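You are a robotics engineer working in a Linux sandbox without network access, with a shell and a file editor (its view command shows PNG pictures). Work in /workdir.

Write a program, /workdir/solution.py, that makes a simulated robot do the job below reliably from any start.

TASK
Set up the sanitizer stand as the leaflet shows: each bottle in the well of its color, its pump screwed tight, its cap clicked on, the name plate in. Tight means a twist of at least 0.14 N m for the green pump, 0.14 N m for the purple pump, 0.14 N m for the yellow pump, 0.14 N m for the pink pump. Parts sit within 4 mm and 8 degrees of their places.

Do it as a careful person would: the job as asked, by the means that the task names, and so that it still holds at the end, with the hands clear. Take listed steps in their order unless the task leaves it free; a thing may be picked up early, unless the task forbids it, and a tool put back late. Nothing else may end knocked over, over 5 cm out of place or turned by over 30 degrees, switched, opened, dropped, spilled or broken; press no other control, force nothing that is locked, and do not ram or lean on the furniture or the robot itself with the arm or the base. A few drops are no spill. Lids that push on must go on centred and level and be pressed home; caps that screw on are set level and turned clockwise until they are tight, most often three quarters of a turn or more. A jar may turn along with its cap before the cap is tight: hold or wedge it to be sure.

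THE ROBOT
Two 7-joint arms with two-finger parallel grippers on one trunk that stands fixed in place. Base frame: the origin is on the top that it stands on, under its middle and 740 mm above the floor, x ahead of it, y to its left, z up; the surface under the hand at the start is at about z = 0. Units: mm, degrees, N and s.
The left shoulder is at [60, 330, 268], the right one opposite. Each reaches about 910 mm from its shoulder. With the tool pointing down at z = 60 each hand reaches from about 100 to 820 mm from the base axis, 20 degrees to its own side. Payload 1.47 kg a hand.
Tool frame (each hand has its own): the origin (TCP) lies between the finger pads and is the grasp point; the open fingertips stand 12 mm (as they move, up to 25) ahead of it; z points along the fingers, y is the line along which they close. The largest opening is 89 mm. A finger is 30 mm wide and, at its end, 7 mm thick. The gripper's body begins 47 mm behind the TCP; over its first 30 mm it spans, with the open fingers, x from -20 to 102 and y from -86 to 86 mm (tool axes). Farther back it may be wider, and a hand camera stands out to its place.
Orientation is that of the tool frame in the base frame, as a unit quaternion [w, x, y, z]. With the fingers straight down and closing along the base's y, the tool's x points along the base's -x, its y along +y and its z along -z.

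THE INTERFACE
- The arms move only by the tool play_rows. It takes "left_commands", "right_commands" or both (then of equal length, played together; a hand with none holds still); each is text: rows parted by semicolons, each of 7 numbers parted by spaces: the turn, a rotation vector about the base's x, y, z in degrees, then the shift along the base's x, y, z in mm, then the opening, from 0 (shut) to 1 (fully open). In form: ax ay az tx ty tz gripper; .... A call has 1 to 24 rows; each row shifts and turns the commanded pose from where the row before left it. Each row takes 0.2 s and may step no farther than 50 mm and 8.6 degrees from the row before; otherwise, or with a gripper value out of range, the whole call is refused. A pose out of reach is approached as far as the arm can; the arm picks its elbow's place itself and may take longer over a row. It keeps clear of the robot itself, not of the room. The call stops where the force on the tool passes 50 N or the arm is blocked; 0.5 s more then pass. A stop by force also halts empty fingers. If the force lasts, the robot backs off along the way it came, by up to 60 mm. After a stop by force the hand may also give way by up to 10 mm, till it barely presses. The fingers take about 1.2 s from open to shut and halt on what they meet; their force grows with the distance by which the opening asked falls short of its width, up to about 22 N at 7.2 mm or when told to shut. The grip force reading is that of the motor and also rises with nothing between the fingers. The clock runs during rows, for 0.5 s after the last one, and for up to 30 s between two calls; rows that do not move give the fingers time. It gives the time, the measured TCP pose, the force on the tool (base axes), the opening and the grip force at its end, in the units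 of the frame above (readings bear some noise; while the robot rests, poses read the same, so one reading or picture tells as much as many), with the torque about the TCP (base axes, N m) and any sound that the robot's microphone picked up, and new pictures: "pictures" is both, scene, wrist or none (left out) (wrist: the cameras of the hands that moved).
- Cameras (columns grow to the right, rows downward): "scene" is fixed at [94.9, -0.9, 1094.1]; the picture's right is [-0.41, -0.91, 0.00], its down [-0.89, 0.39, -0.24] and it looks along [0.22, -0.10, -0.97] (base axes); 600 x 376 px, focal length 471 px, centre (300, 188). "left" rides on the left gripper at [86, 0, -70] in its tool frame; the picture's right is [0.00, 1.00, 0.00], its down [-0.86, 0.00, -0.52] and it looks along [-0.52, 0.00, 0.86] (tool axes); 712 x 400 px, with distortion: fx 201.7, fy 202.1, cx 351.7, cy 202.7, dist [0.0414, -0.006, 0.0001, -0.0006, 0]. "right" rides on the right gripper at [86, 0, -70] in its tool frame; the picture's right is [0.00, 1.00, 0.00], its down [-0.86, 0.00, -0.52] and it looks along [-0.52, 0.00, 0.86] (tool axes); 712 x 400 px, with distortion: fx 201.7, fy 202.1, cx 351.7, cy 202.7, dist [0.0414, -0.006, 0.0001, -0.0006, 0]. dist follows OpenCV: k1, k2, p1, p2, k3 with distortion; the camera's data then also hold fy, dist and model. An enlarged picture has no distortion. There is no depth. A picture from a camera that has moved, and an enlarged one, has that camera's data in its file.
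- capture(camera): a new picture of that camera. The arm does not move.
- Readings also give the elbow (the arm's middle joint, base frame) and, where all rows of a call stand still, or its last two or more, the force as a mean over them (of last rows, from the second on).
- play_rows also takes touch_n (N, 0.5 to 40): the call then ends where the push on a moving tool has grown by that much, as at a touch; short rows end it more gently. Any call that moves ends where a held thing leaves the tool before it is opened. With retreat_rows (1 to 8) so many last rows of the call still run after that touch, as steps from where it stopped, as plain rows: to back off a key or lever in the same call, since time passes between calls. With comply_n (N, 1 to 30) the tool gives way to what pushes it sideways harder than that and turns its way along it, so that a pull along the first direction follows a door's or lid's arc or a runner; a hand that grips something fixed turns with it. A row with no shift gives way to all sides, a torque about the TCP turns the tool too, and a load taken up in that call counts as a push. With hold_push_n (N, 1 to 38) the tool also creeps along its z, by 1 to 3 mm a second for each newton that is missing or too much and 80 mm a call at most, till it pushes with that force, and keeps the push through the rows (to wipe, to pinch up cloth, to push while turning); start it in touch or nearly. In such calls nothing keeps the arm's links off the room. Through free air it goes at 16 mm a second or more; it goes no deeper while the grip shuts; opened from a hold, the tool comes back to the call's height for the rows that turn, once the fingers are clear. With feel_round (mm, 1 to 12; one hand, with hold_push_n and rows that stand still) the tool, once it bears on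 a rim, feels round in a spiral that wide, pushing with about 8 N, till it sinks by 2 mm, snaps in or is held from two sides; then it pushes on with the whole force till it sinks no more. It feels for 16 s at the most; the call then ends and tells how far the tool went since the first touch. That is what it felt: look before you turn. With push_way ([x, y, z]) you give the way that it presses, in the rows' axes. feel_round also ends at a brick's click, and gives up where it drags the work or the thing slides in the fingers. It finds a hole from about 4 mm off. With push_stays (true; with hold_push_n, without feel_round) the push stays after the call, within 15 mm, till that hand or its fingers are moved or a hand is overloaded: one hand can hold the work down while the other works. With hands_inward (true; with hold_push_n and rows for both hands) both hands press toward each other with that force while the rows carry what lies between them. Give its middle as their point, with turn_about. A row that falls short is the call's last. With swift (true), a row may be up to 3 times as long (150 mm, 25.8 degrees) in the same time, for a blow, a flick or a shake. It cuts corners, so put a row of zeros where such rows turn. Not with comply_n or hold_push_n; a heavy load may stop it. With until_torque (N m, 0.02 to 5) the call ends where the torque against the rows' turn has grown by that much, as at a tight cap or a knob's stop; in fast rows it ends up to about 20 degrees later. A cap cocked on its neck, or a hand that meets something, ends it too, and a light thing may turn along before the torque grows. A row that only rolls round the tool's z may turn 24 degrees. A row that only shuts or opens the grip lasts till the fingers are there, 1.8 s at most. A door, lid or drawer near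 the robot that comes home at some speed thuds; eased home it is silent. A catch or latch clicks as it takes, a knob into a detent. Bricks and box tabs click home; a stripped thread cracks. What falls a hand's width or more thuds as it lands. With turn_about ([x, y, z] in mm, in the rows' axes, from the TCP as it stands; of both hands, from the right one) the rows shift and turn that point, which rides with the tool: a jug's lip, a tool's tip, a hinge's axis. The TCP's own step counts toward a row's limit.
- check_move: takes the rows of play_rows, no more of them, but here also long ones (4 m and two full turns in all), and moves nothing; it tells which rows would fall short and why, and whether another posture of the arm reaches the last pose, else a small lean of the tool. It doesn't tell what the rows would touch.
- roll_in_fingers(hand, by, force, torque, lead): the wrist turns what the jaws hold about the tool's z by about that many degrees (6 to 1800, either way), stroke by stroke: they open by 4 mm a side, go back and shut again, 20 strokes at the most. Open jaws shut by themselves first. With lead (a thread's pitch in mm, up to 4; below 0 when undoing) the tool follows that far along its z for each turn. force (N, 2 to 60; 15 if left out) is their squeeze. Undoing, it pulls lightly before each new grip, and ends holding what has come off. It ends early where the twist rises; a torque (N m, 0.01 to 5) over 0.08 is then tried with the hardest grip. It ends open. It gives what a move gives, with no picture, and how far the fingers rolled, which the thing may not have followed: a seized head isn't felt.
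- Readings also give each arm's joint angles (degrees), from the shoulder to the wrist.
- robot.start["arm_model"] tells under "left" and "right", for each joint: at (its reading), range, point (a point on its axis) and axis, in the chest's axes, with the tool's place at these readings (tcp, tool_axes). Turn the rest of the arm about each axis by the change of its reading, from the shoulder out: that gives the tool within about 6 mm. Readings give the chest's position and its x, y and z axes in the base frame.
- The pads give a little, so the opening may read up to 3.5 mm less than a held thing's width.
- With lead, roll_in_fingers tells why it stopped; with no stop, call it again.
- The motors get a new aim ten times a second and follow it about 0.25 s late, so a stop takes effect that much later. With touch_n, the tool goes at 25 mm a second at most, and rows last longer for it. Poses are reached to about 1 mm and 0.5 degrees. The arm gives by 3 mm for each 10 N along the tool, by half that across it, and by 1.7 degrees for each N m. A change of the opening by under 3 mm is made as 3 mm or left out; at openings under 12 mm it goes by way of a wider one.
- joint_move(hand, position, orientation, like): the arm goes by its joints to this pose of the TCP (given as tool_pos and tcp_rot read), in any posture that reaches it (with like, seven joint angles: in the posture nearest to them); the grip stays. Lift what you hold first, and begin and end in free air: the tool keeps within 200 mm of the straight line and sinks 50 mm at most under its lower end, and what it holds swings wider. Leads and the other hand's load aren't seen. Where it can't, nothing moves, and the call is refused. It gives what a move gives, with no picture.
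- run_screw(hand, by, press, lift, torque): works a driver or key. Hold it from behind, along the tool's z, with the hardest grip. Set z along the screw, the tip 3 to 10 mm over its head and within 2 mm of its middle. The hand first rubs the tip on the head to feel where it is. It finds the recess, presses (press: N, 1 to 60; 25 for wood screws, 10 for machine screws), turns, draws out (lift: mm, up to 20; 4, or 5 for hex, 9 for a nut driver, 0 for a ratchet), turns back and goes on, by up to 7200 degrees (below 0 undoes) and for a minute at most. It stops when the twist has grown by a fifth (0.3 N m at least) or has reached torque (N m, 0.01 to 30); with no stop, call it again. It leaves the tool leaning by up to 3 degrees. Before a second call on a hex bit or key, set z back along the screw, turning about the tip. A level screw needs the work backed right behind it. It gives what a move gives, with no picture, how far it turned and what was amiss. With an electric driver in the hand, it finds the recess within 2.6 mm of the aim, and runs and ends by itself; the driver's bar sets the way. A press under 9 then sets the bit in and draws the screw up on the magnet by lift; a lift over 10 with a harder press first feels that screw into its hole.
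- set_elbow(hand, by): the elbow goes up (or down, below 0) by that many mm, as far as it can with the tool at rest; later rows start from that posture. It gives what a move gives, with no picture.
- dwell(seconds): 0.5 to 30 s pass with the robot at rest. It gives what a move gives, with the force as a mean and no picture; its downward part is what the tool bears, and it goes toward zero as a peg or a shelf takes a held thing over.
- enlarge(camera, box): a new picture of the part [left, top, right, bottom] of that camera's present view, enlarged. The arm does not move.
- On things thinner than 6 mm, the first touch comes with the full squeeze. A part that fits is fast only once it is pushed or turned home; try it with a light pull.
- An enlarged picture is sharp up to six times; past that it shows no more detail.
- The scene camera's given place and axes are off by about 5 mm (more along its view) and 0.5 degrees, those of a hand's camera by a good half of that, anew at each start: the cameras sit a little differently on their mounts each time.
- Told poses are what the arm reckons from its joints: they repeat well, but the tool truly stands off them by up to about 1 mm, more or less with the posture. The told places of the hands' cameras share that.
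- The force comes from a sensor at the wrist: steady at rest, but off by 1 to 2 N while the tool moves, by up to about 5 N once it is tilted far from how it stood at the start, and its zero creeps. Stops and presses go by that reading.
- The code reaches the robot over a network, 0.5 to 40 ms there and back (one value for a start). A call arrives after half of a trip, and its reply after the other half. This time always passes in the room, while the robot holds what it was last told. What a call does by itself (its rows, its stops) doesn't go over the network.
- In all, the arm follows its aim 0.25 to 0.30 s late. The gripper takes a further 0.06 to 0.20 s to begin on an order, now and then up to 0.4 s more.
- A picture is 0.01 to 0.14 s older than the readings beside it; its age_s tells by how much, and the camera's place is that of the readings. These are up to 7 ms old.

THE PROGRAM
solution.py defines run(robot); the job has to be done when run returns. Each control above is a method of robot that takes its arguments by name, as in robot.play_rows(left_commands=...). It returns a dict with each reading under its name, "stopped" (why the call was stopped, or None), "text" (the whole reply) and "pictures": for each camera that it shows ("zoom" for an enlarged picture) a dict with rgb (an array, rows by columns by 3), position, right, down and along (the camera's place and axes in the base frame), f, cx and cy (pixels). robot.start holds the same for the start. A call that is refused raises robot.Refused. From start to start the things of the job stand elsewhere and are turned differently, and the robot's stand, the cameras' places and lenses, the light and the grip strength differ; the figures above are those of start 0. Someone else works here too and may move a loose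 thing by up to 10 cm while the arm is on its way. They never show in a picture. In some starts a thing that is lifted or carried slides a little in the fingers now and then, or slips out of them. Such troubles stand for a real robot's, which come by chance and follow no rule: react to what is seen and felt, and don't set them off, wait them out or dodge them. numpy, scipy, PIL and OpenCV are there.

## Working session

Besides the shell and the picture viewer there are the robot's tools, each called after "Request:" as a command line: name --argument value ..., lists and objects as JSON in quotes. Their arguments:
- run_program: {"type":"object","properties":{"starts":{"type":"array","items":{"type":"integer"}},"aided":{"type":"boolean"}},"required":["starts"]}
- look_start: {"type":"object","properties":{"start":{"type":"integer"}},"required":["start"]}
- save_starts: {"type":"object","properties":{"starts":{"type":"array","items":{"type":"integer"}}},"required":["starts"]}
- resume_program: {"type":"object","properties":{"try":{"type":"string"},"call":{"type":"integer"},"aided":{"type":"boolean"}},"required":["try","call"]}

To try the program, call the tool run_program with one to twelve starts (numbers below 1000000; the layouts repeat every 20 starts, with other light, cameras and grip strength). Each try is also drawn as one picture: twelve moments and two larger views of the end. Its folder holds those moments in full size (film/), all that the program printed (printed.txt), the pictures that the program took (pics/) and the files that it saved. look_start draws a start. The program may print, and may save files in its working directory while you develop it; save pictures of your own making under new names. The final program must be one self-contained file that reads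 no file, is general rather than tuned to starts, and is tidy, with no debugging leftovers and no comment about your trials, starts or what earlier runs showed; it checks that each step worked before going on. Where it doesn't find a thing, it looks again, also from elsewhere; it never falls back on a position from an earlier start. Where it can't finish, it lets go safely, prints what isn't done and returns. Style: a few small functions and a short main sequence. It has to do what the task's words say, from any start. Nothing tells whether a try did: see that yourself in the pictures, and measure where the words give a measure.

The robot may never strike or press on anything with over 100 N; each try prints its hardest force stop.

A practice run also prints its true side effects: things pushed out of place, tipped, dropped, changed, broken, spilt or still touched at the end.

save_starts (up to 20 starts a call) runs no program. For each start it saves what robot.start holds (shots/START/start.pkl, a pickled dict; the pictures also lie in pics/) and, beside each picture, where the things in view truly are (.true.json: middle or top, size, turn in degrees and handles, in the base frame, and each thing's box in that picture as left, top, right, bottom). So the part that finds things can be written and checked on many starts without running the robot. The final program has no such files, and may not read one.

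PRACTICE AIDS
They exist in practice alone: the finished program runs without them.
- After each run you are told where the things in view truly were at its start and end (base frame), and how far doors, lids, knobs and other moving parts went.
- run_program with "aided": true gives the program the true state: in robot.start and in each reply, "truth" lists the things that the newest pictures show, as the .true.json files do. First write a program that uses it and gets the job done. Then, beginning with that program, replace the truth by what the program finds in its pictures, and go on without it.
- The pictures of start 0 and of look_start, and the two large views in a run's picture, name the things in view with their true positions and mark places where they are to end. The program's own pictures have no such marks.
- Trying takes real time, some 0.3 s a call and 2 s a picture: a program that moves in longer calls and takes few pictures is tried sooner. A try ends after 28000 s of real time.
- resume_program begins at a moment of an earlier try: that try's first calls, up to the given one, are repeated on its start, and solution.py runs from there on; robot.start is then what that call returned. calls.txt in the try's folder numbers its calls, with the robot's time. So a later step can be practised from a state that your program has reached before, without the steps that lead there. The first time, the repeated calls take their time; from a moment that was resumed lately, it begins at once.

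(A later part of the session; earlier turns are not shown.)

View /workdir/v/m0.png

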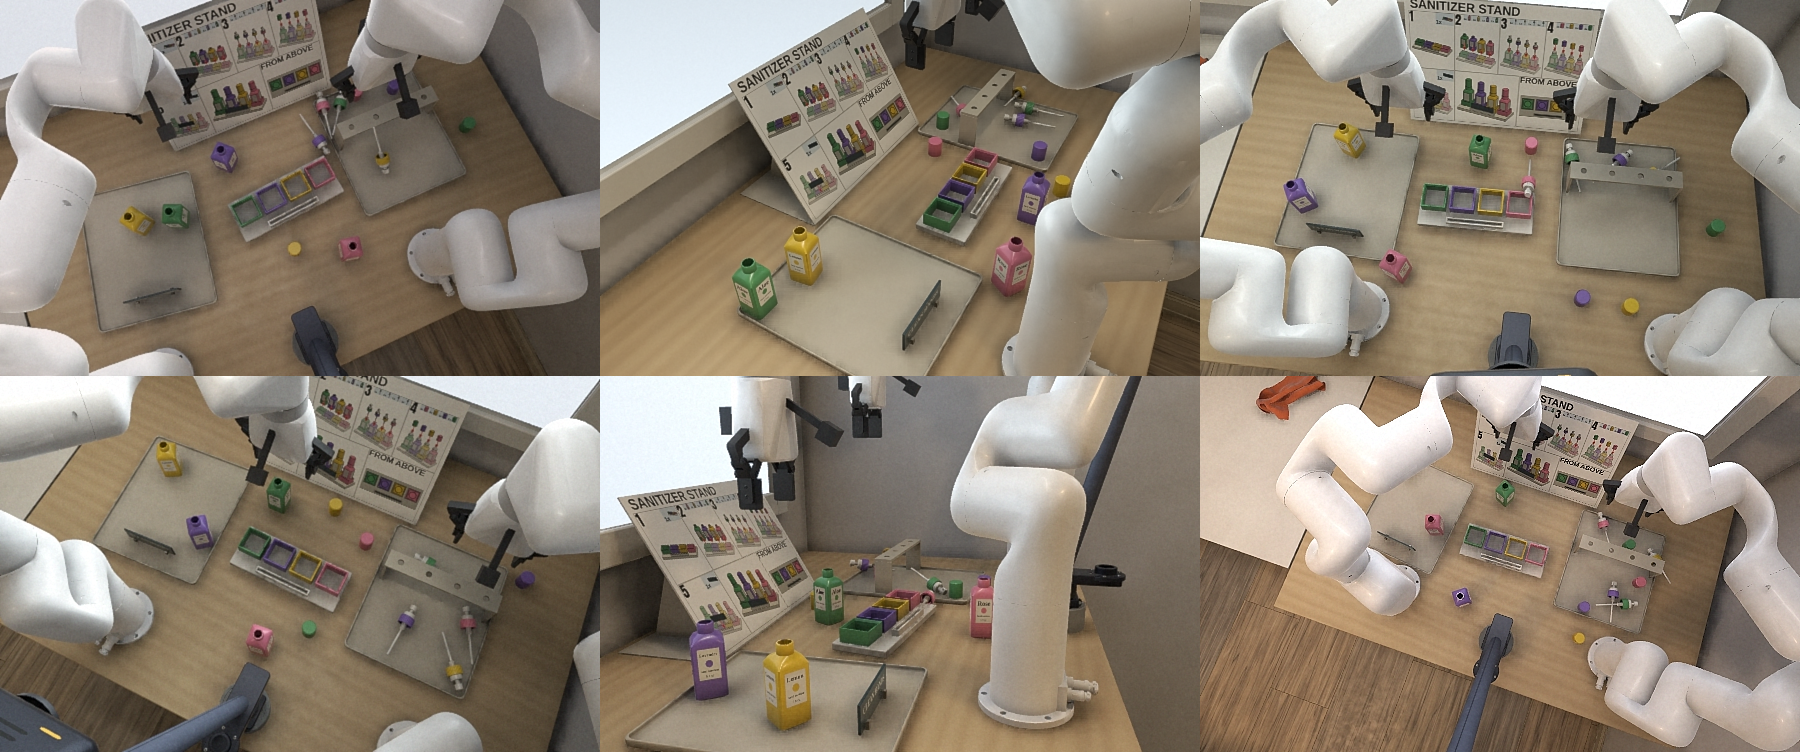

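View /workdir/v/m1.png

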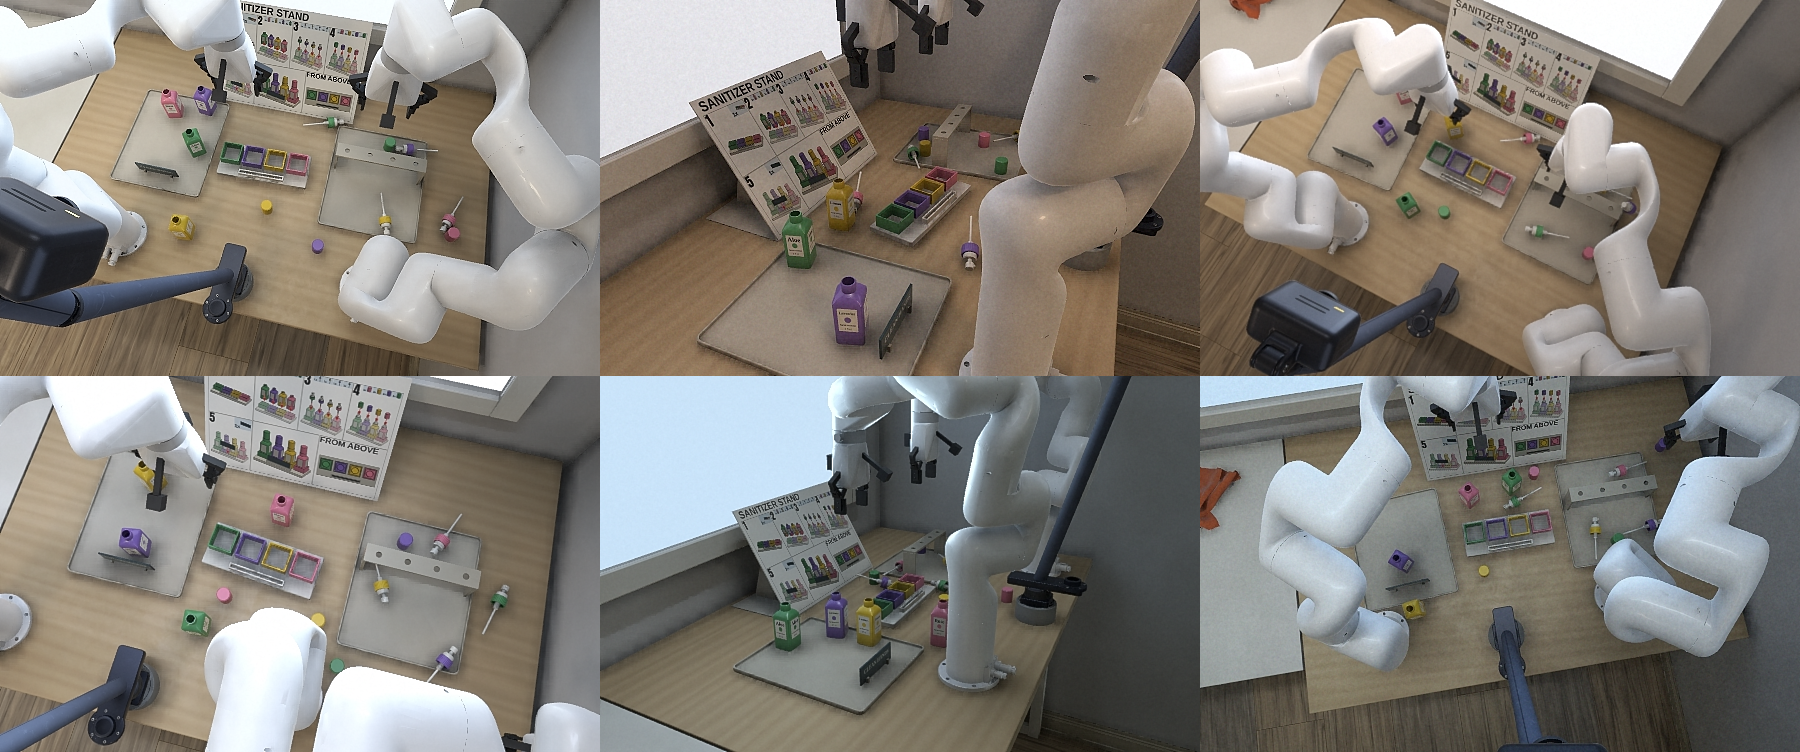

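View /workdir/v/m2.png

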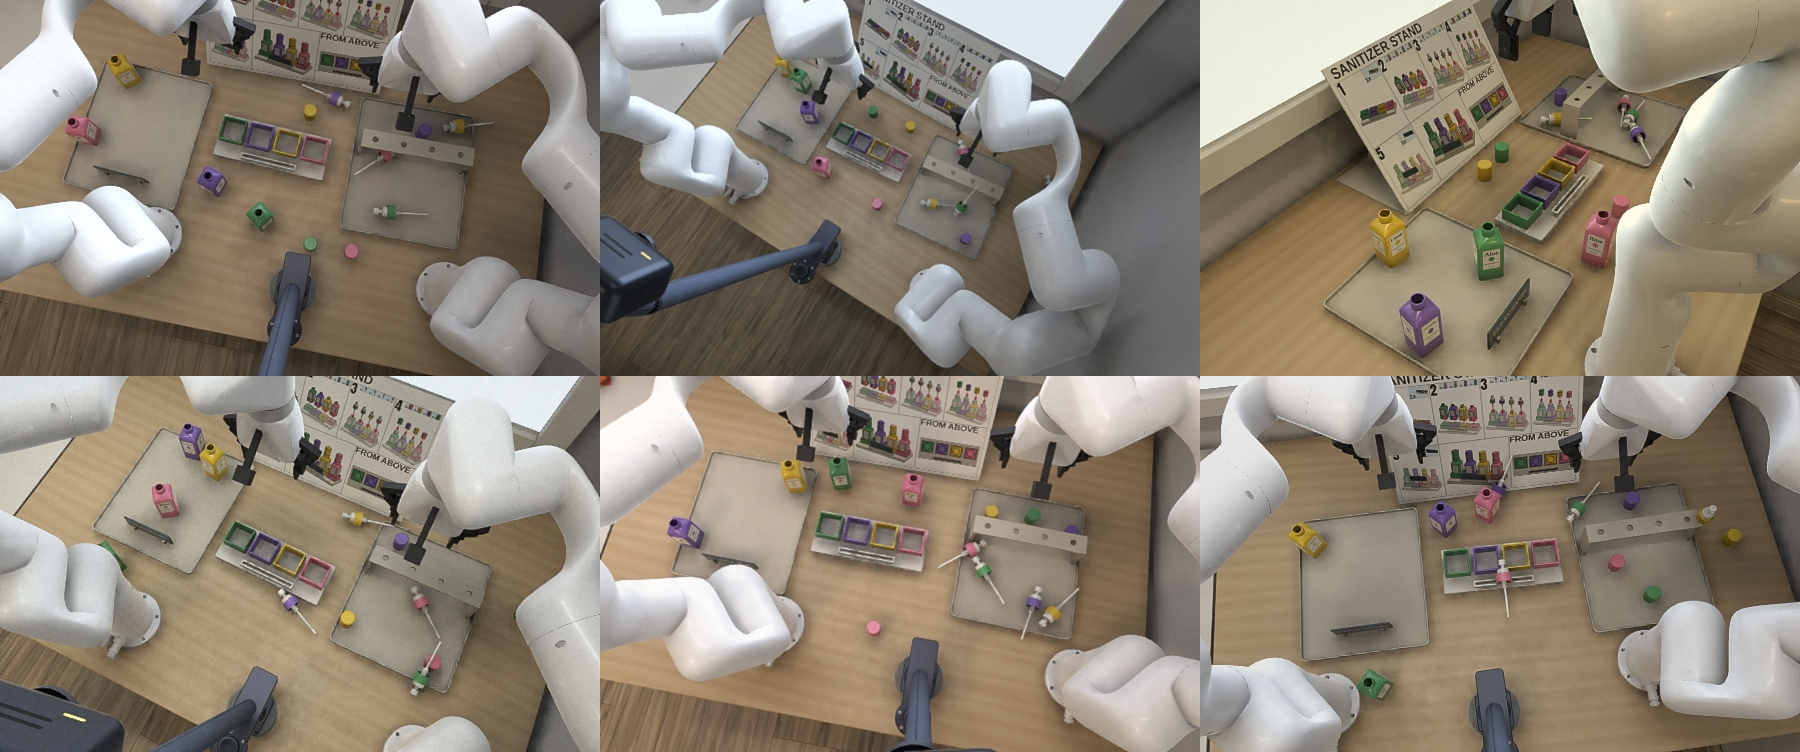

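```bash
cd /workdir; cat > solution.py <<'E'
import cv2
def run(robot):
    def sv(r,n):
        for k,p in r['pictures'].items():
            cv2.imwrite(f'{n}_{k}.png',p['rgb'][:,:,::-1]); print(n,k,{a:b for a,b in p.items() if a!='rgb'},p['rgb'].shape)
    print([a for a in dir(robot) if not a.startswith('_')])
    r=robot.dwell(seconds=3); print(r['text'])
    sv(robot.enlarge(camera='scene',box=[200,0,420,135]),'leaf')
    sv(robot.enlarge(camera='scene',box=[210,5,310,65]),'leaf1')
    sv(robot.enlarge(camera='scene',box=[300,5,410,70]),'leaf2')
    sv(robot.enlarge(camera='scene',box=[220,60,320,125]),'leaf3')
    sv(robot.enlarge(camera='scene',box=[210,160,350,245]),'stand')
    sv(robot.enlarge(camera='scene',box=[80,170,180,250]),'plate')
    r=robot.capture(camera='scene'); print(r.get('truth'))
E
```

```text
(no output)
```

Request:
run_program --starts '[2]' --aided true

```text
start 2: the program ran to its end; ended at 4 s after 8 calls; force stops 0; side effects: none; picture: runs/002_start2/film.png
truly, at the start (base frame, mm): sanitizer stand middle [315.0, 112.0, 21.0], turned -89.0 degrees; aloe bottle middle [444.0, 119.0, 53.0], turned 171.0 degrees; lavender bottle middle [290.0, 504.0, 57.0], turned -149.0 degrees; lemon bottle middle [440.0, 426.0, 57.0], turned 68.0 degrees; rose bottle middle [154.0, 263.0, 53.0], turned 69.0 degrees; name plate middle [226.0, 417.0, 26.0], turned -92.0 degrees; green pump middle [437.0, -103.0, 18.0], turned 106.0 degrees; green dust cap middle [322.0, -424.0, 18.0], turned -117.0 degrees; purple pump middle [449.0, -192.0, 18.0], turned 45.0 degrees; purple dust cap middle [133.0, -134.0, 18.0], turned -91.0 degrees; yellow pump middle [453.0, -303.0, 18.0], turned -140.0 degrees; yellow dust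 cap middle [126.0, -235.0, 18.0], turned 24.0 degrees; pink pump middle [400.0, 1.0, 26.0], turned -80.0 degrees; pink dust cap middle [486.0, 2.0, 18.0], turned -6.0 degrees; parts tray middle [363.0, -210.0, 44.0], turned -90.0 degrees; parts tray middle [336.0, 413.0, 8.0], turned -92.0 degrees
truly, at the end (base frame, mm): sanitizer stand middle [315.0, 112.0, 21.0], turned -89.0 degrees; aloe bottle middle [444.0, 119.0, 53.0], turned 171.0 degrees; lavender bottle middle [290.0, 504.0, 57.0], turned -149.0 degrees; lemon bottle middle [440.0, 426.0, 57.0], turned 68.0 degrees; rose bottle middle [154.0, 263.0, 53.0], turned 69.0 degrees; name plate middle [226.0, 417.0, 26.0], turned -92.0 degrees; green pump middle [437.0, -103.0, 18.0], turned 106.0 degrees; green dust cap middle [322.0, -424.0, 18.0], turned -117.0 degrees; purple pump middle [449.0, -192.0, 18.0], turned 45.0 degrees; purple dust cap middle [133.0, -134.0, 18.0], turned -91.0 degrees; yellow pump middle [453.0, -303.0, 18.0], turned -140.0 degrees; yellow dust cap middle [126.0, -235.0, 18.0], turned 24.0 degrees; pink pump middle [400.0, 1.0, 26.0], turned -80.0 degrees; pink dust cap middle [486.0, 2.0, 18.0], turned -6.0 degrees; parts tray middle [363.0, -210.0, 44.0], turned -90.0 degrees; parts tray middle [336.0, 413.0, 8.0], turned -92.0 degrees
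 3)
plate zoom {'position': array([-106.8,   13.1, 1115.8]), 'right': array([ 0.108 , -0.9942,  0.    ]), 'down': array([-0.9148, -0.0994, -0.3915]), 'along': array([ 0.3892,  0.0423, -0.9202]), 'f': 2427.7, 'cx': 1099.0, 'cy': 84.6, 'age_s': 0.014} (376, 600, 3)
[{'name': 'sanitizer stand', 'centre': [315.0, 112.0, 21.0], 'size': [260.0, 102.0, 42.0], 'yaw': -89.0, 'tilt': 0, 'foot_top_z': [0.0, 42.0]}, {'name': 'aloe bottle', 'centre': [444.0, 119.0, 53.0], 'size': [44.0, 44.0, 106.0], 'yaw': 171.0, 'tilt': 0, 'foot_top_z': [0.0, 106.0]}, {'name': 'lavender bottle', 'centre': [290.0, 504.0, 57.0], 'size': [44.0, 44.0, 106.0], 'yaw': -149.0, 'tilt': 0, 'foot_top_z': [4.0, 110.0]}, {'name': 'lemon bottle', 'centre': [440.0, 426.0, 57.0], 'size': [44.0, 44.0, 106.0], 'yaw': 68.0, 'tilt': 0, 'foot_top_z': [4.0, 110.0]}, {'name': 'rose bottle', 'centre': [154.0, 263.0, 53.0], 'size': [44.0, 44.0, 106.0], 'yaw': 69.0, 'tilt': 0, 'foot_top_z': [0.0, 106.0]}, {'name': 'name plate', 'centre': [226.0, 417.0, 26.0], 'size': [120.0, 4.0, 40.0], 'yaw': -92.0, 'tilt': 0, 'foot_top_z': [6.0, 46.0]}, {'name': 'green pump', 'centre': [437.0, -103.0, 18.0], 'size': [32.0, 32.0, 123.0], 'yaw': 106.0, 'tilt': 87, 'foot_top_z': [-1.0, 38.0]}, {'name': 'green dust cap', 'centre': [322.0, -424.0, 18.0], 'size': [31.0, 31.0, 36.0], 'yaw': -117.0, 'tilt': 0, 'foot_top_z': [0.0, 36.0]}, {'name': 'purple pump', 'centre': [449.0, -192.0, 18.0], 'size': [32.0, 32.0, 123.0], 'yaw': 45.0, 'tilt': 87, 'foot_top_z': [-1.0, 38.0]}, {'name': 'purple dust cap', 'centre': [133.0, -134.0, 18.0], 'size': [31.0, 31.0, 36.0], 'yaw': -91.0, 'tilt': 0, 'foot_top_z': [0.0, 36.0]}, {'name': 'yellow pump', 'centre': [453.0, -303.0, 18.0], 'size': [32.0, 32.0, 123.0], 'yaw': -140.0, 'tilt': 87, 'foot_top_z': [-1.0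, 38.0]}, {'name': 'yellow dust cap', 'centre': [126.0, -235.0, 18.0], 'size': [31.0, 31.0, 36.0], 'yaw': 24.0, 'tilt': 0, 'foot_top_z': [0.0, 36.0]}, {'name': 'pink pump', 'centre': [400.0, 1.0, 26.0], 'size': [32.0, 32.0, 123.0], 'yaw': -80.0, 'tilt': 66, 'foot_top_z': [-17.0, 70.0]}, {'name': 'pink dust cap', 'centre': [486.0, 2.0, 18.0], 'size': [31.0, 31.0, 36.0], 'yaw': -6.0, 'tilt': 0, 'foot_top_z': [0.0, 36.0]}, {'name': 'parts tray', 'centre': [363.0, -210.0, 44.0], 'size': [270.0, 320.0, 88.0], 'yaw': -90.0, 'tilt': 0, 'foot_top_z': [0.0, 88.0]}, {'name': 'parts tray', 'centre': [336.0, 413.0, 8.0], 'size': [270.0, 320.0, 16.0], 'yaw': -92.0, 'tilt': 0, 'foot_top_z': [0.0, 16.0]}]
```

```bash
cd /workdir; ls -R runs/002_start2; head -c 1500 runs/002_start2/printed.txt; cat runs/002_start2/calls.txt; cat > mont.py <<'E'
import sys,cv2,numpy as np
out=sys.argv[1]; nc=int(sys.argv[2]); ims=[cv2.imread(f) for f in sys.argv[3:]]
h=max(i.shape[0] for i in ims); w=max(i.shape[1] for i in ims)
ims=[cv2.copyMakeBorder(i,0,h-i.shape[0],0,w-i.shape[1],0) for i in ims]
while len(ims)%nc: ims.append(ims[0]*0)
cv2.imwrite(out,np.vstack([np.hstack(ims[i:i+nc]) for i in range(0,len(ims),nc)]))
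E
cd runs/002_start2; python3 ../../mont.py ../../v/a.png 3 leaf_zoom.png leaf1_zoom.png leaf2_zoom.png leaf3_zoom.png stand_zoom.png plate_zoom.png
```

```text
runs/002_start2:
calls.txt
film
film.png
leaf1_zoom.png
leaf2_zoom.png
leaf3_zoom.png
leaf_zoom.png
pics
plate_zoom.png
printed.txt
solution.py
stand_zoom.png

runs/002_start2/film:
00_0s.png
01_0s.png
02_0s.png
03_4s.png
04_4s.png
05_4s.png
06_4s.png
07_4s.png
08_4s.png
09_4s.png
10_4s.png
11_4s.png

runs/002_start2/pics:
000_left.json
000_left.png
000_right.json
000_right.png
000_scene.json
000_scene.png
002_zoom.json
002_zoom.png
003_zoom.json
003_zoom.png
004_zoom.json
004_zoom.png
005_zoom.json
005_zoom.png
006_zoom.json
006_zoom.png
007_zoom.json
007_zoom.png
008_scene.json
008_scene.png
['Refused', 'start']
t: 3.5
left_tool_pos: [390.4, 248.7, 288.3]
left_tcp_rot: [0.001, -0.001, 1.0, 0.001]
left_ft_force: [-0.1, 0.0, 0.0]
left_mean force: [0.01, 0.02, -0.01]
left_ft_torque: [-0.01, -0.01, 0.0]
left_finger_gap: 88.8
left_grasp_force: 0.0
left_joint angles: [79.9, -46.3, -47.5, 130.5, -32.4, 85.7, -134.3]
left_elbow: [65.1, 521.1, 495.9]
right_tool_pos: [376.2, -108.5, 329.1]
right_tcp_rot: [-0.001, 0.002, 1.0, -0.001]
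right_ft_force: [0.0, 0.0, 0.0]
right_mean force: [-0.01, 0.01, 0.0]
right_ft_torque: [-0.01, 0.0, 0.01]
right_finger_gap: 88.8
right_grasp_force: 0.1
right_joint angles: [56.8, -19.1, -18.3, 118.5, -6.0, 79.9, -139.3]
right_elbow: [47.0, -379.9, 561.0]
chest position: [0.0, -0.0, 268.1]
chest axes: [[1.0, 0.0, 0.0], [0.0, 1.0, 0.0], [0.0, 0.0, 1.0]]
leaf zoom {'position': array([-106.8,   13.1, 1115.8]), 'right': array([ 0.108 , -0.9942,  0.    ]), 'down': array([-0.9148, -0.0994, -0.3915]), 'along': array([ 0.3892,  0.0423, -0.9202]), 'f': 1408.7, 'cx': 272.7, 'cy': 512.7, 'age_s': 0.014} (376, 600, 3)
leaf1 zoom {'position': array([-106.8,   13.1, 1115.8]), 'right': array([ 0.108 , -0.9942,  0.    ]), 'down': array([-0.9148, -0.0994, -0.3915]), 'along': array([ 0.3892,  0.0423, -0.9202]), 'f': 3099.2, 'cx': 540.0, 'cy': 1106.0, 'age_s': 0.034} (376, 600, 3)
leaf2 zoom {'position': array([-106.8,   13.1, 1115.8]), 'right': array([ 0.108 , -0.9942,  0.    ]), 'down': array([-0.9148, -0.0994, -0.3915]), 'along': array([ 0.3892,  0.0423, -0.92021 3.5 s dwell
2 3.5 s enlarge
3 3.6 s enlarge
4 3.6 s enlarge
5 3.6 s enlarge
6 3.6 s enlarge
7 3.6 s enlarge
8 3.7 s capture
```

View /workdir/v/a.png

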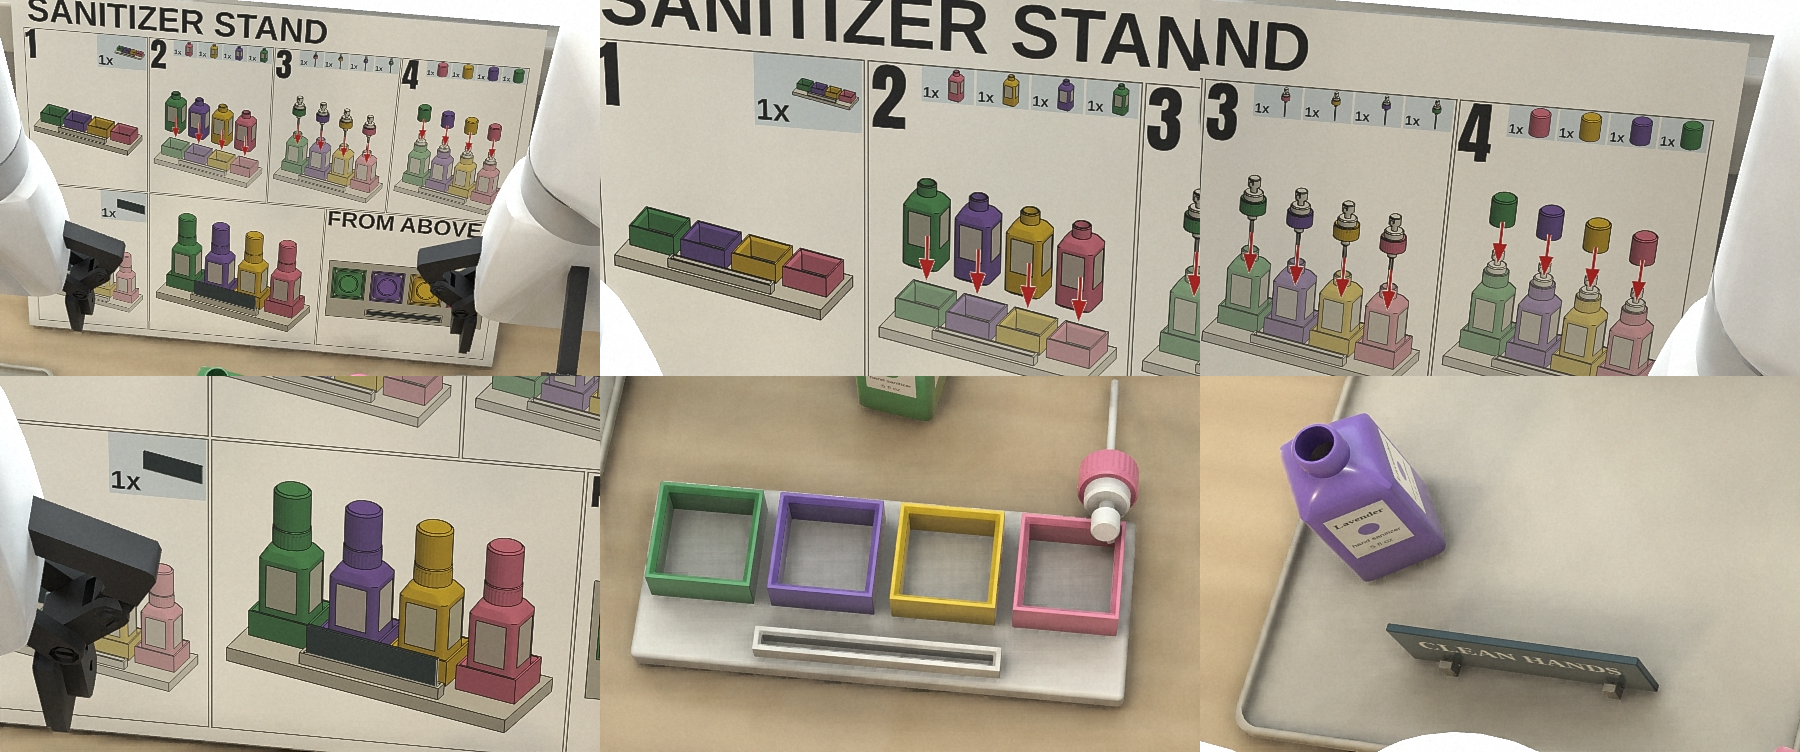

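View /workdir/runs/002_start2/film.png

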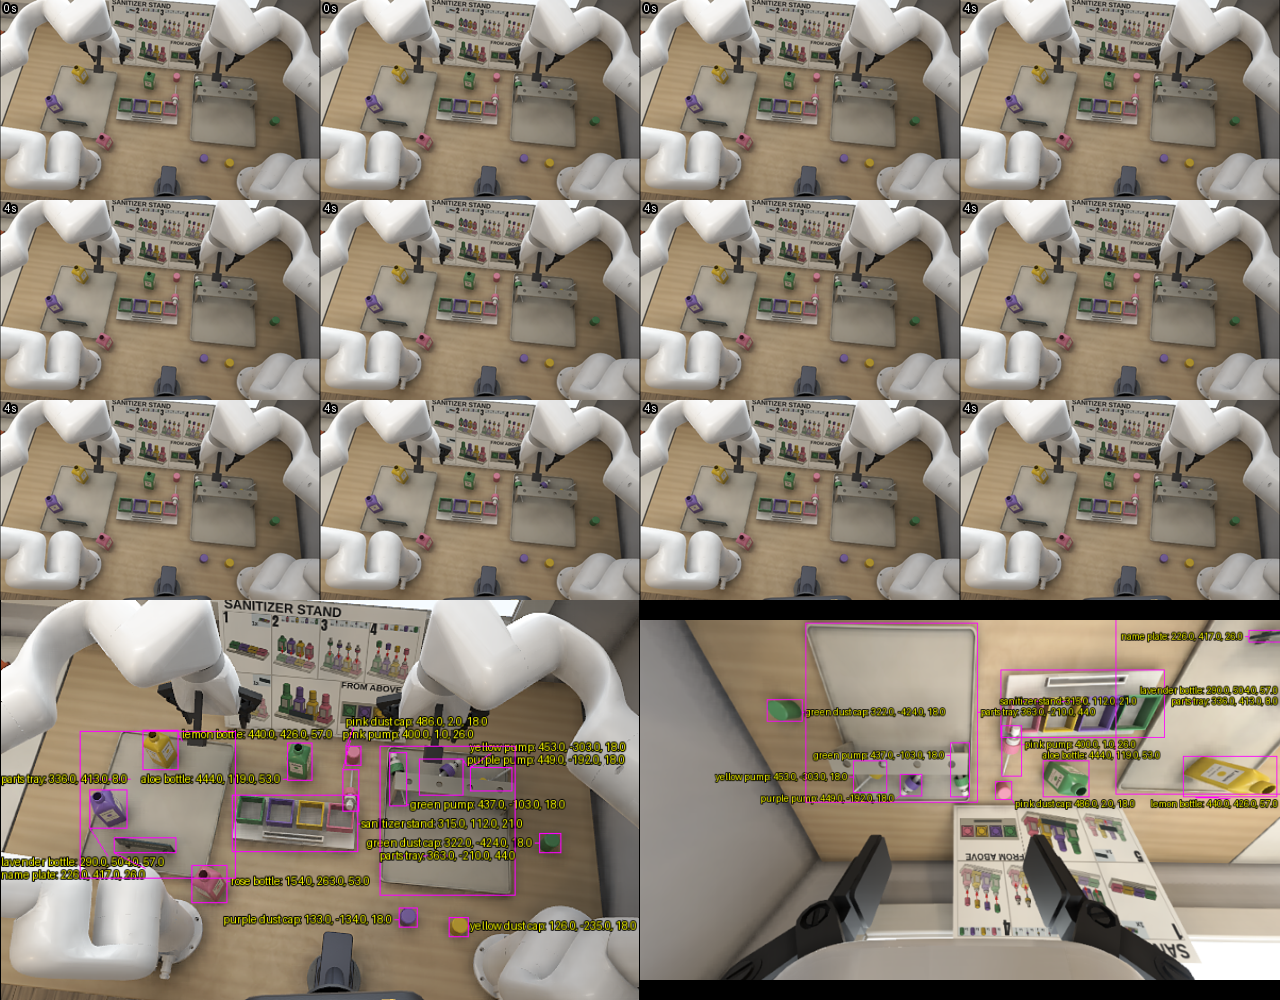

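```bash
cd /workdir; cat > xlib.py <<'E'
import cv2, pickle, time, numpy as np
from scipy.spatial.transform import Rotation as Rot
def unit(v):
    v=np.asarray(v,float); return v/np.linalg.norm(v)
def quat(R):
    return [float(x) for x in np.roll(Rot.from_matrix(R).as_quat(),1)]
def frame(z,x):
    z=unit(z); x=np.asarray(x,float); x=unit(x-z*(x@z)); return np.column_stack([x,np.cross(z,x),z])
CAM_R=np.column_stack([[0,1,0],[-0.856,0,-0.517],[-0.517,0,0.856]]); CAM_P=np.array([86.,0,-70])
def cam_pose(eye,target,down):
    z=unit(np.subtract(target,eye)); d=np.asarray(down,float); d=unit(d-z*(d@z))
    R=np.column_stack([np.cross(d,z),d,z])@CAM_R.T
    R=Rot.from_matrix(R).as_matrix()
    return np.asarray(eye,float)-R@CAM_P,R
class X:
    def __init__(s,robot):
        s.r=robot; s.last=robot.start; s.g={'left':1.,'right':1.}; s.shots={}
    def call(s,name,show=True,**k):
        t=time.time()
        try: r=getattr(s.r,name)(**k)
        except s.r.Refused as e:
            print('REFUSED',name,e); return None
        if 'left_tool_pos' in r: s.last=r
        h=k.get('hand') or ('left' if 'left_commands' in k else 'right')
        if show:
            L=[l for l in r['text'].split('\n') if not l.startswith(('chest','left_' if h=='right' else 'right_'))]
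            print(f'[{name} {time.time()-t:.1f}s]',' | '.join(L).replace(h+'_',''))
        return r
    def pose(s,h):
        return np.array(s.last[h+'_tool_pos'],float),Rot.from_quat(np.roll(s.last[h+'_tcp_rot'],-1)).as_matrix()
    def jm(s,h,p,R,**k):
        return s.call('joint_move',hand=h,position=[float(x) for x in p],orientation=quat(R),**k)
    def rows(s,h,rows,**k):
        return s.call('play_rows',**{h+'_commands':'; '.join(' '.join(f'{v:.3f}' for v in r) for r in rows)},**k)
    def go(s,h,p,R=None,step=30,g=None,**k):
        p0,R0=s.pose(h)
        if g is not None: s.g[h]=g
        w=np.zeros(3) if R is None else np.degrees(Rot.from_matrix(R@R0.T).as_rotvec()); d=np.asarray(p)-p0
        n=int(max(1,np.ceil(np.linalg.norm(w)/8),np.ceil(np.linalg.norm(d)/step)))
        rows=[[*(w/n),*(d/n),s.g[h]]]*n
        for i in range(0,n,24): r=s.rows(h,rows[i:i+24],**k)
        return r
    def grip(s,h,g,**k):
        s.g[h]=g; return s.rows(h,[[0]*6+[g]]*2,**k)
    def shot(s,name,cam,box=None):
        r=s.call('capture',False,camera=cam) if box is None else s.call('enlarge',False,camera=cam,box=[int(b) for b in box])
        if r is None: return
        p=dict(list(r['pictures'].values())[0]); p['poses']={h:s.pose(h) for h in('left','right')}; p['truth']=r.get('truth'); p['cam']=cam;p['box']=box
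        p['gap']={h:s.last[h+'_finger_gap'] for h in('left','right')}
        pickle.dump(p,open(name+'.pkl','wb')); cv2.imwrite(name+'.png',p['rgb'][:,:,::-1]); return p
def project(p,P):
    q=(np.atleast_2d(P)-p['position'])@np.array([p['right'],p['down'],p['along']]).T
    x=q[:,:2]/q[:,2:]; r2=(x**2).sum(1,keepdims=True)
    if p.get('dist') is not None: x=x*(1+p['dist'][0]*r2+p['dist'][1]*r2**2)
    return x*[p['f'],p.get('fy',p['f'])]+[p['cx'],p['cy']]
def ray(p,uv):
    uv=np.atleast_2d(uv).astype(float)
    K=np.array([[p['f'],0,p['cx']],[0,p.get('fy',p['f']),p['cy']],[0,0,1]])
    x=cv2.undistortPoints(uv[:,None],K,np.array(p.get('dist',[0]*5),float))[:,0]
    return np.c_[x,np.ones(len(x))]@np.array([p['right'],p['down'],p['along']])
E
cat > e1.py <<'E'
def run(robot):
    import os,sys; print(os.getcwd(), os.path.exists('/workdir/xlib.py'), os.cpu_count())
    x=X(robot); sc=robot.start['pictures']['scene']
    x.jm('left',[300,400,330],frame([0,0,-1],[-1,0,0]))
    P=np.array([380.,60,380]); v=unit(P-sc['position'])
    z=unit(np.cross(v,[1,0,0])); z*=np.sign(z[1])
    for nm,xx in (('front',-v),('side',np.cross(v,z))):
        R=frame(z,xx)
        x.jm('right',P,R)
        c=project(sc,P-z*70)[0]
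        for g in ((1,0.5,0.36,0) if nm=='front' else (0.36,)):
            x.grip('right',g)
            x.shot(f'g_{nm}_{g}','scene',[c[0]-80,c[1]-55,c[0]+80,c[1]+55])
        x.shot(f'g_{nm}_all','scene')
    x.shot('hand','right')
    print(x.shot('handz','right',[200,150,500,400]).keys())
    x.call('check_move',right_commands='0 0 0 0 0 -100 1; 0 0 0 600 0 0 1')
    x.call('check_move',right_commands='0 0 0 0 0 -100 1; 0 0 0 -400 0 0 1')
    print(x.call('check_move',right_commands='0 0 0 0 0 -100 1'))
E
cat xlib.py e1.py > solution.py
```

```text
(no output)
```

Request:
run_program --starts '[2]' --aided true

```text
start 2: the program ran to its end; ended at 14 s after 20 calls; force stops 0; side effects: none; picture: runs/003_start2/film.png
truly, at the start (base frame, mm): sanitizer stand middle [315.0, 112.0, 21.0], turned -89.0 degrees; aloe bottle middle [444.0, 119.0, 53.0], turned 171.0 degrees; lavender bottle middle [290.0, 504.0, 57.0], turned -149.0 degrees; lemon bottle middle [440.0, 426.0, 57.0], turned 68.0 degrees; rose bottle middle [154.0, 263.0, 53.0], turned 69.0 degrees; name plate middle [226.0, 417.0, 26.0], turned -92.0 degrees; green pump middle [437.0, -103.0, 18.0], turned 106.0 degrees; green dust cap middle [322.0, -424.0, 18.0], turned -117.0 degrees; purple pump middle [449.0, -192.0, 18.0], turned 45.0 degrees; purple dust cap middle [133.0, -134.0, 18.0], turned -91.0 degrees; yellow pump middle [453.0, -303.0, 18.0], turned -140.0 degrees; yellow dust cap middle [126.0, -235.0, 18.0], turned 24.0 degrees; pink pump middle [400.0, 1.0, 26.0], turned -80.0 degrees; pink dust cap middle [486.0, 2.0, 18.0], turned -6.0 degrees; parts tray middle [363.0, -210.0, 44.0], turned -90.0 degrees; parts tray middle [336.0, 413.0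, 8.0], turned -92.0 degrees
truly, at the end (base frame, mm): sanitizer stand middle [315.0, 112.0, 21.0], turned -89.0 degrees; aloe bottle middle [444.0, 119.0, 53.0], turned 171.0 degrees; lavender bottle middle [290.0, 504.0, 57.0], turned -149.0 degrees; lemon bottle middle [440.0, 426.0, 57.0], turned 68.0 degrees; rose bottle middle [154.0, 263.0, 53.0], turned 69.0 degrees; name plate middle [226.0, 417.0, 26.0], turned -92.0 degrees; green pump middle [437.0, -103.0, 18.0], turned 106.0 degrees; green dust cap middle [322.0, -424.0, 18.0], turned -117.0 degrees; purple pump middle [449.0, -192.0, 18.0], turned 45.0 degrees; purple dust cap middle [133.0, -134.0, 18.0], turned -91.0 degrees; yellow pump middle [453.0, -303.0, 18.0], turned -140.0 degrees; yellow dust cap middle [126.0, -235.0, 18.0], turned 24.0 degrees; pink pump middle [400.0, 1.0, 26.0], turned -80.0 degrees; pink dust cap middle [486.0, 2.0, 18.0], turned -6.0 degrees; parts tray middle [336.0, 413.0, 8.0], turned -92.0 degrees; sanitizer leaflet middle [633.0, 95.0, 133.0], turned -90.0 degrees
hes the last pose from here; it does with the tool turned by [-17.0, -2.0, 25.0] degrees about the base axes)
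[check_move 0.1s] every row is in reach
{'stopped': None, 'text': 'every row is in reach', 'every row is in reach': '', 'truth': [{'name': 'sanitizer stand', 'centre': [315.0, 112.0, 21.0], 'size': [260.0, 102.0, 42.0], 'yaw': -89.0, 'tilt': 0, 'foot_top_z': [0.0, 42.0]}, {'name': 'aloe bottle', 'centre': [444.0, 119.0, 53.0], 'size': [44.0, 44.0, 106.0], 'yaw': 171.0, 'tilt': 0, 'foot_top_z': [0.0, 106.0]}, {'name': 'lavender bottle', 'centre': [290.0, 504.0, 57.0], 'size': [44.0, 44.0, 106.0], 'yaw': -149.0, 'tilt': 0, 'foot_top_z': [4.0, 110.0]}, {'name': 'lemon bottle', 'centre': [440.0, 426.0, 57.0], 'size': [44.0, 44.0, 106.0], 'yaw': 68.0, 'tilt': 0, 'foot_top_z': [4.0, 110.0]}, {'name': 'rose bottle', 'centre': [154.0, 263.0, 53.0], 'size': [44.0, 44.0, 106.0], 'yaw': 69.0, 'tilt': 0, 'foot_top_z': [0.0, 106.0]}, {'name': 'name plate', 'centre': [226.0, 417.0, 26.0], 'size': [120.0, 4.0, 40.0], 'yaw': -92.0, 'tilt': 0, 'foot_top_z': [6.0, 46.0]}, {'name': 'green pump', 'centre': [437.0, -103.0, 18.0], 'size': [32.0, 32.0, 123.0], 'yaw': 106.0, 'tilt': 87, 'foot_top_z': [-1.0, 38.0]}, {'name': 'green dust cap', 'centre': [322.0, -424.0, 18.0], 'size': [31.0, 31.0, 36.0], 'yaw': -117.0, 'tilt': 0, 'foot_top_z': [0.0, 36.0]}, {'name': 'purple pump', 'centre': [449.0, -192.0, 18.0], 'size': [32.0, 32.0, 123.0], 'yaw': 45.0, 'tilt': 87, 'foot_top_z': [-1.0, 38.0]}, {'name': 'purple dust cap', 'centre': [133.0, -134.0, 18.0], 'size': [31.0, 31.0, 36.0], 'yaw': -91.0, 'tilt': 0, 'foot_top_z': [0.0, 36.0]}, {'name': 'yellow pump', 'centre': [453.0, -303.0, 18.0], 'size': [32.0, 32.0, 123.0], 'yaw': -140.0, 'tilt': 87, 'foot_top_z': [-1.0, 38.0]}, {'name': 'yellow dust cap', 'centre': [126.0, -235.0, 18.0], 'size': [31.0, 31.0, 36.0], 'yaw': 24.0, 'tilt': 0, 'foot_top_z':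 [0.0, 36.0]}, {'name': 'pink pump', 'centre': [400.0, 1.0, 26.0], 'size': [32.0, 32.0, 123.0], 'yaw': -80.0, 'tilt': 66, 'foot_top_z': [-17.0, 70.0]}, {'name': 'pink dust cap', 'centre': [486.0, 2.0, 18.0], 'size': [31.0, 31.0, 36.0], 'yaw': -6.0, 'tilt': 0, 'foot_top_z': [0.0, 36.0]}, {'name': 'parts tray', 'centre': [336.0, 413.0, 8.0], 'size': [270.0, 320.0, 16.0], 'yaw': -92.0, 'tilt': 0, 'foot_top_z': [0.0, 16.0]}, {'name': 'sanitizer leaflet', 'centre': [633.0, 95.0, 133.0], 'size': [420.0, 193.0, 265.0], 'yaw': -90.0, 'tilt': 0, 'foot_top_z': [0.0, 265.0]}], 'pictures': {}}
```

```bash
cd /workdir/runs/003_start2; cut -c1-420 printed.txt; ls; python3 ../../mont.py ../../v/a.png 3 g_front_1.png g_front_0.5.png g_front_0.36.png g_front_0.png g_side_0.36.png g_side_all.png
```

```text
/workdir/runs/003_start2 True 2
[joint_move 0.8s] t: 1.4 | tool_pos: [299.6, 400.2, 329.9] | tcp_rot: [0.003, -0.002, 1.0, 0.0] | ft_force: [0.1, -0.1, 0.0] | ft_torque: [0.02, 0.02, -0.01] | finger_gap: 88.8 | grasp_force: 0.0 | joint angles: [58.9, -69.5, -35.7, 133.7, -35.3, 107.7, -147.4] | elbow: [-48.0, 567.9, 410.9]
[joint_move 1.8s] t: 4.6 | tool_pos: [379.9, 59.7, 379.7] | tcp_rot: [-0.346, 0.324, 0.603, 0.642] | ft_force: [1.0, 0.1, -1.0] | ft_torque: [0.15, 0.04, 0.09] | finger_gap: 88.8 | grasp_force: 0.0 | joint angles: [-33.7, -26.3, 54.7, 143.5, 120.5, 90.1, -158.1] | elbow: [-1.9, -237.1, 543.9]
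[play_rows 0.4s] t: 5.6 | tool_pos: [379.7, 59.8, 380.0] | tcp_rot: [-0.344, 0.325, 0.603, 0.643] | ft_force: [1.0, 0.4, -0.6] | mean force: [0.97, 0.38, -0.6] | ft_torque: [0.1, 0.04, 0.09] | finger_gap: 88.8 | grasp_force: 0.2 | joint angles: [-33.4, -26.7, 54.5, 143.6, 120.7, 89.9, -158.0] | elbow: [-4.0, -237.0, 544.1] | right joints allow a turn about the tool's z of: [340.0, -40.0]
[play_rows 0.8s] t: 7.3 | tool_pos: [379.7, 59.8, 379.9] | tcp_rot: [-0.344, 0.325, 0.603, 0.643] | ft_force: [1.0, 0.4, -0.6] | mean force: [0.99, 0.38, -0.57] | ft_torque: [0.1, 0.04, 0.09] | finger_gap: 44.0 | grasp_force: 0.0 | joint angles: [-33.4, -26.7, 54.6, 143.6, 120.7, 89.9, -158.0] | elbow: [-2.9, -237.1, 544.0] | right joints allow a turn about the tool's z of: [340.0, -40.0]
[play_rows 0.6s] t: 8.5 | tool_pos: [379.7, 59.8, 379.9] | tcp_rot: [-0.344, 0.325, 0.603, 0.643] | ft_force: [0.9, 0.4, -0.6] | mean force: [0.98, 0.39, -0.57] | ft_torque: [0.08, 0.04, 0.09] | finger_gap: 32.1 | grasp_force: 0.2 | joint angles: [-33.4, -26.7, 54.6, 143.6, 120.7, 89.9, -158.0] | elbow: [-2.9, -237.1, 544.0] | right joints allow a turn about the tool's z of: [340.0, -40.0]
[play_rows 1.0s] t: 10.1 | tool_pos: [379.8, 59.8, 379.8] | tcp_rot: [-0.344, 0.325, 0.603, 0.643] | ft_force: [1.0, 0.4, -0.6] | mean force: [0.97, 0.41, -0.59] | ft_torque: [0.08, 0.05, 0.1] | finger_gap: 0.0 | grasp_force: 19.1 | joint angles: [-33.4, -26.7, 54.6, 143.6, 120.7, 89.9, -158.0] | elbow: [-2.9, -237.1, 544.0] | right joints allow a turn about the tool's z of: [340.0, -40.0]
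[joint_move 1.5s] t: 12.4 | tool_pos: [380.1, 60.2, 380.1] | tcp_rot: [0.7, -0.654, -0.197, -0.211] | ft_force: [1.1, 0.6, -0.4] | ft_torque: [0.07, 0.04, 0.12] | finger_gap: 0.0 | grasp_force: 19.0 | joint angles: [45.2, -14.1, -15.9, 141.4, 109.7, 67.4, -77.4] | elbow: [55.1, -355.9, 565.2]
[play_rows 0.7s] t: 14.0 | tool_pos: [380.1, 60.0, 379.6] | tcp_rot: [0.699, -0.655, -0.197, -0.21] | ft_force: [0.9, 0.5, -0.4] | mean force: [1.0, 0.57, -0.45] | ft_torque: [0.06, 0.05, 0.08] | finger_gap: 32.1 | grasp_force: 0.1 | joint angles: [45.1, -14.2, -15.8, 141.4, 109.5, 67.1, -77.2] | elbow: [54.0, -355.9, 564.0] | right joints allow a turn about the tool's z of: [250.0, -100.0]
dict_keys(['position', 'right', 'down', 'along', 'f', 'cx', 'cy', 'age_s', 'rgb', 'poses', 'truth', 'cam', 'box', 'gap'])
[check_move 0.4s] right hand would fall short: row 2 (row 2: the arm is stretched; short by 212.0 mm and 0.0 degrees; no clear posture reaches the last pose from here)
[check_move 0.2s] right hand would fall short: row 2 (row 2: joint 5, 7 at its end (1 is at the shoulder); short by 76.0 mm and 0.0 degrees; no clear posture reaches the last pose from here; it does with the tool turned by [-17.0, -2.0, 25.0] degrees about the base axes)
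[check_move 0.1s] every row is in reach
{'stopped': None, 'text': 'every row is in reach', 'every row is in reach': '', 'truth': [{'name': 'sanitizer stand', 'centre': [315.0, 112.0, 21.0], 'size': [260.0, 102.0, 42.0], 'yaw': -89.0, 'tilt': 0, 'foot_top_z': [0.0, 42.0]}, {'name': 'aloe bottle', 'centre': [444.0, 119.0, 53.0], 'size': [44.0, 44.0, 106.0], 'yaw': 171.0, 'tilt': 0, 'foot_top_z': [0.0, 106.0]}, {'name': 'lavender bottle', 'centre': [290.0, 50
calls.txt
film
film.png
g_front_0.36.pkl
g_front_0.36.png
g_front_0.5.pkl
g_front_0.5.png
g_front_0.pkl
g_front_0.png
g_front_1.pkl
g_front_1.png
g_front_all.pkl
g_front_all.png
g_side_0.36.pkl
g_side_0.36.png
g_side_all.pkl
g_side_all.png
hand.pkl
hand.png
handz.pkl
handz.png
pics
printed.txt
solution.py
```

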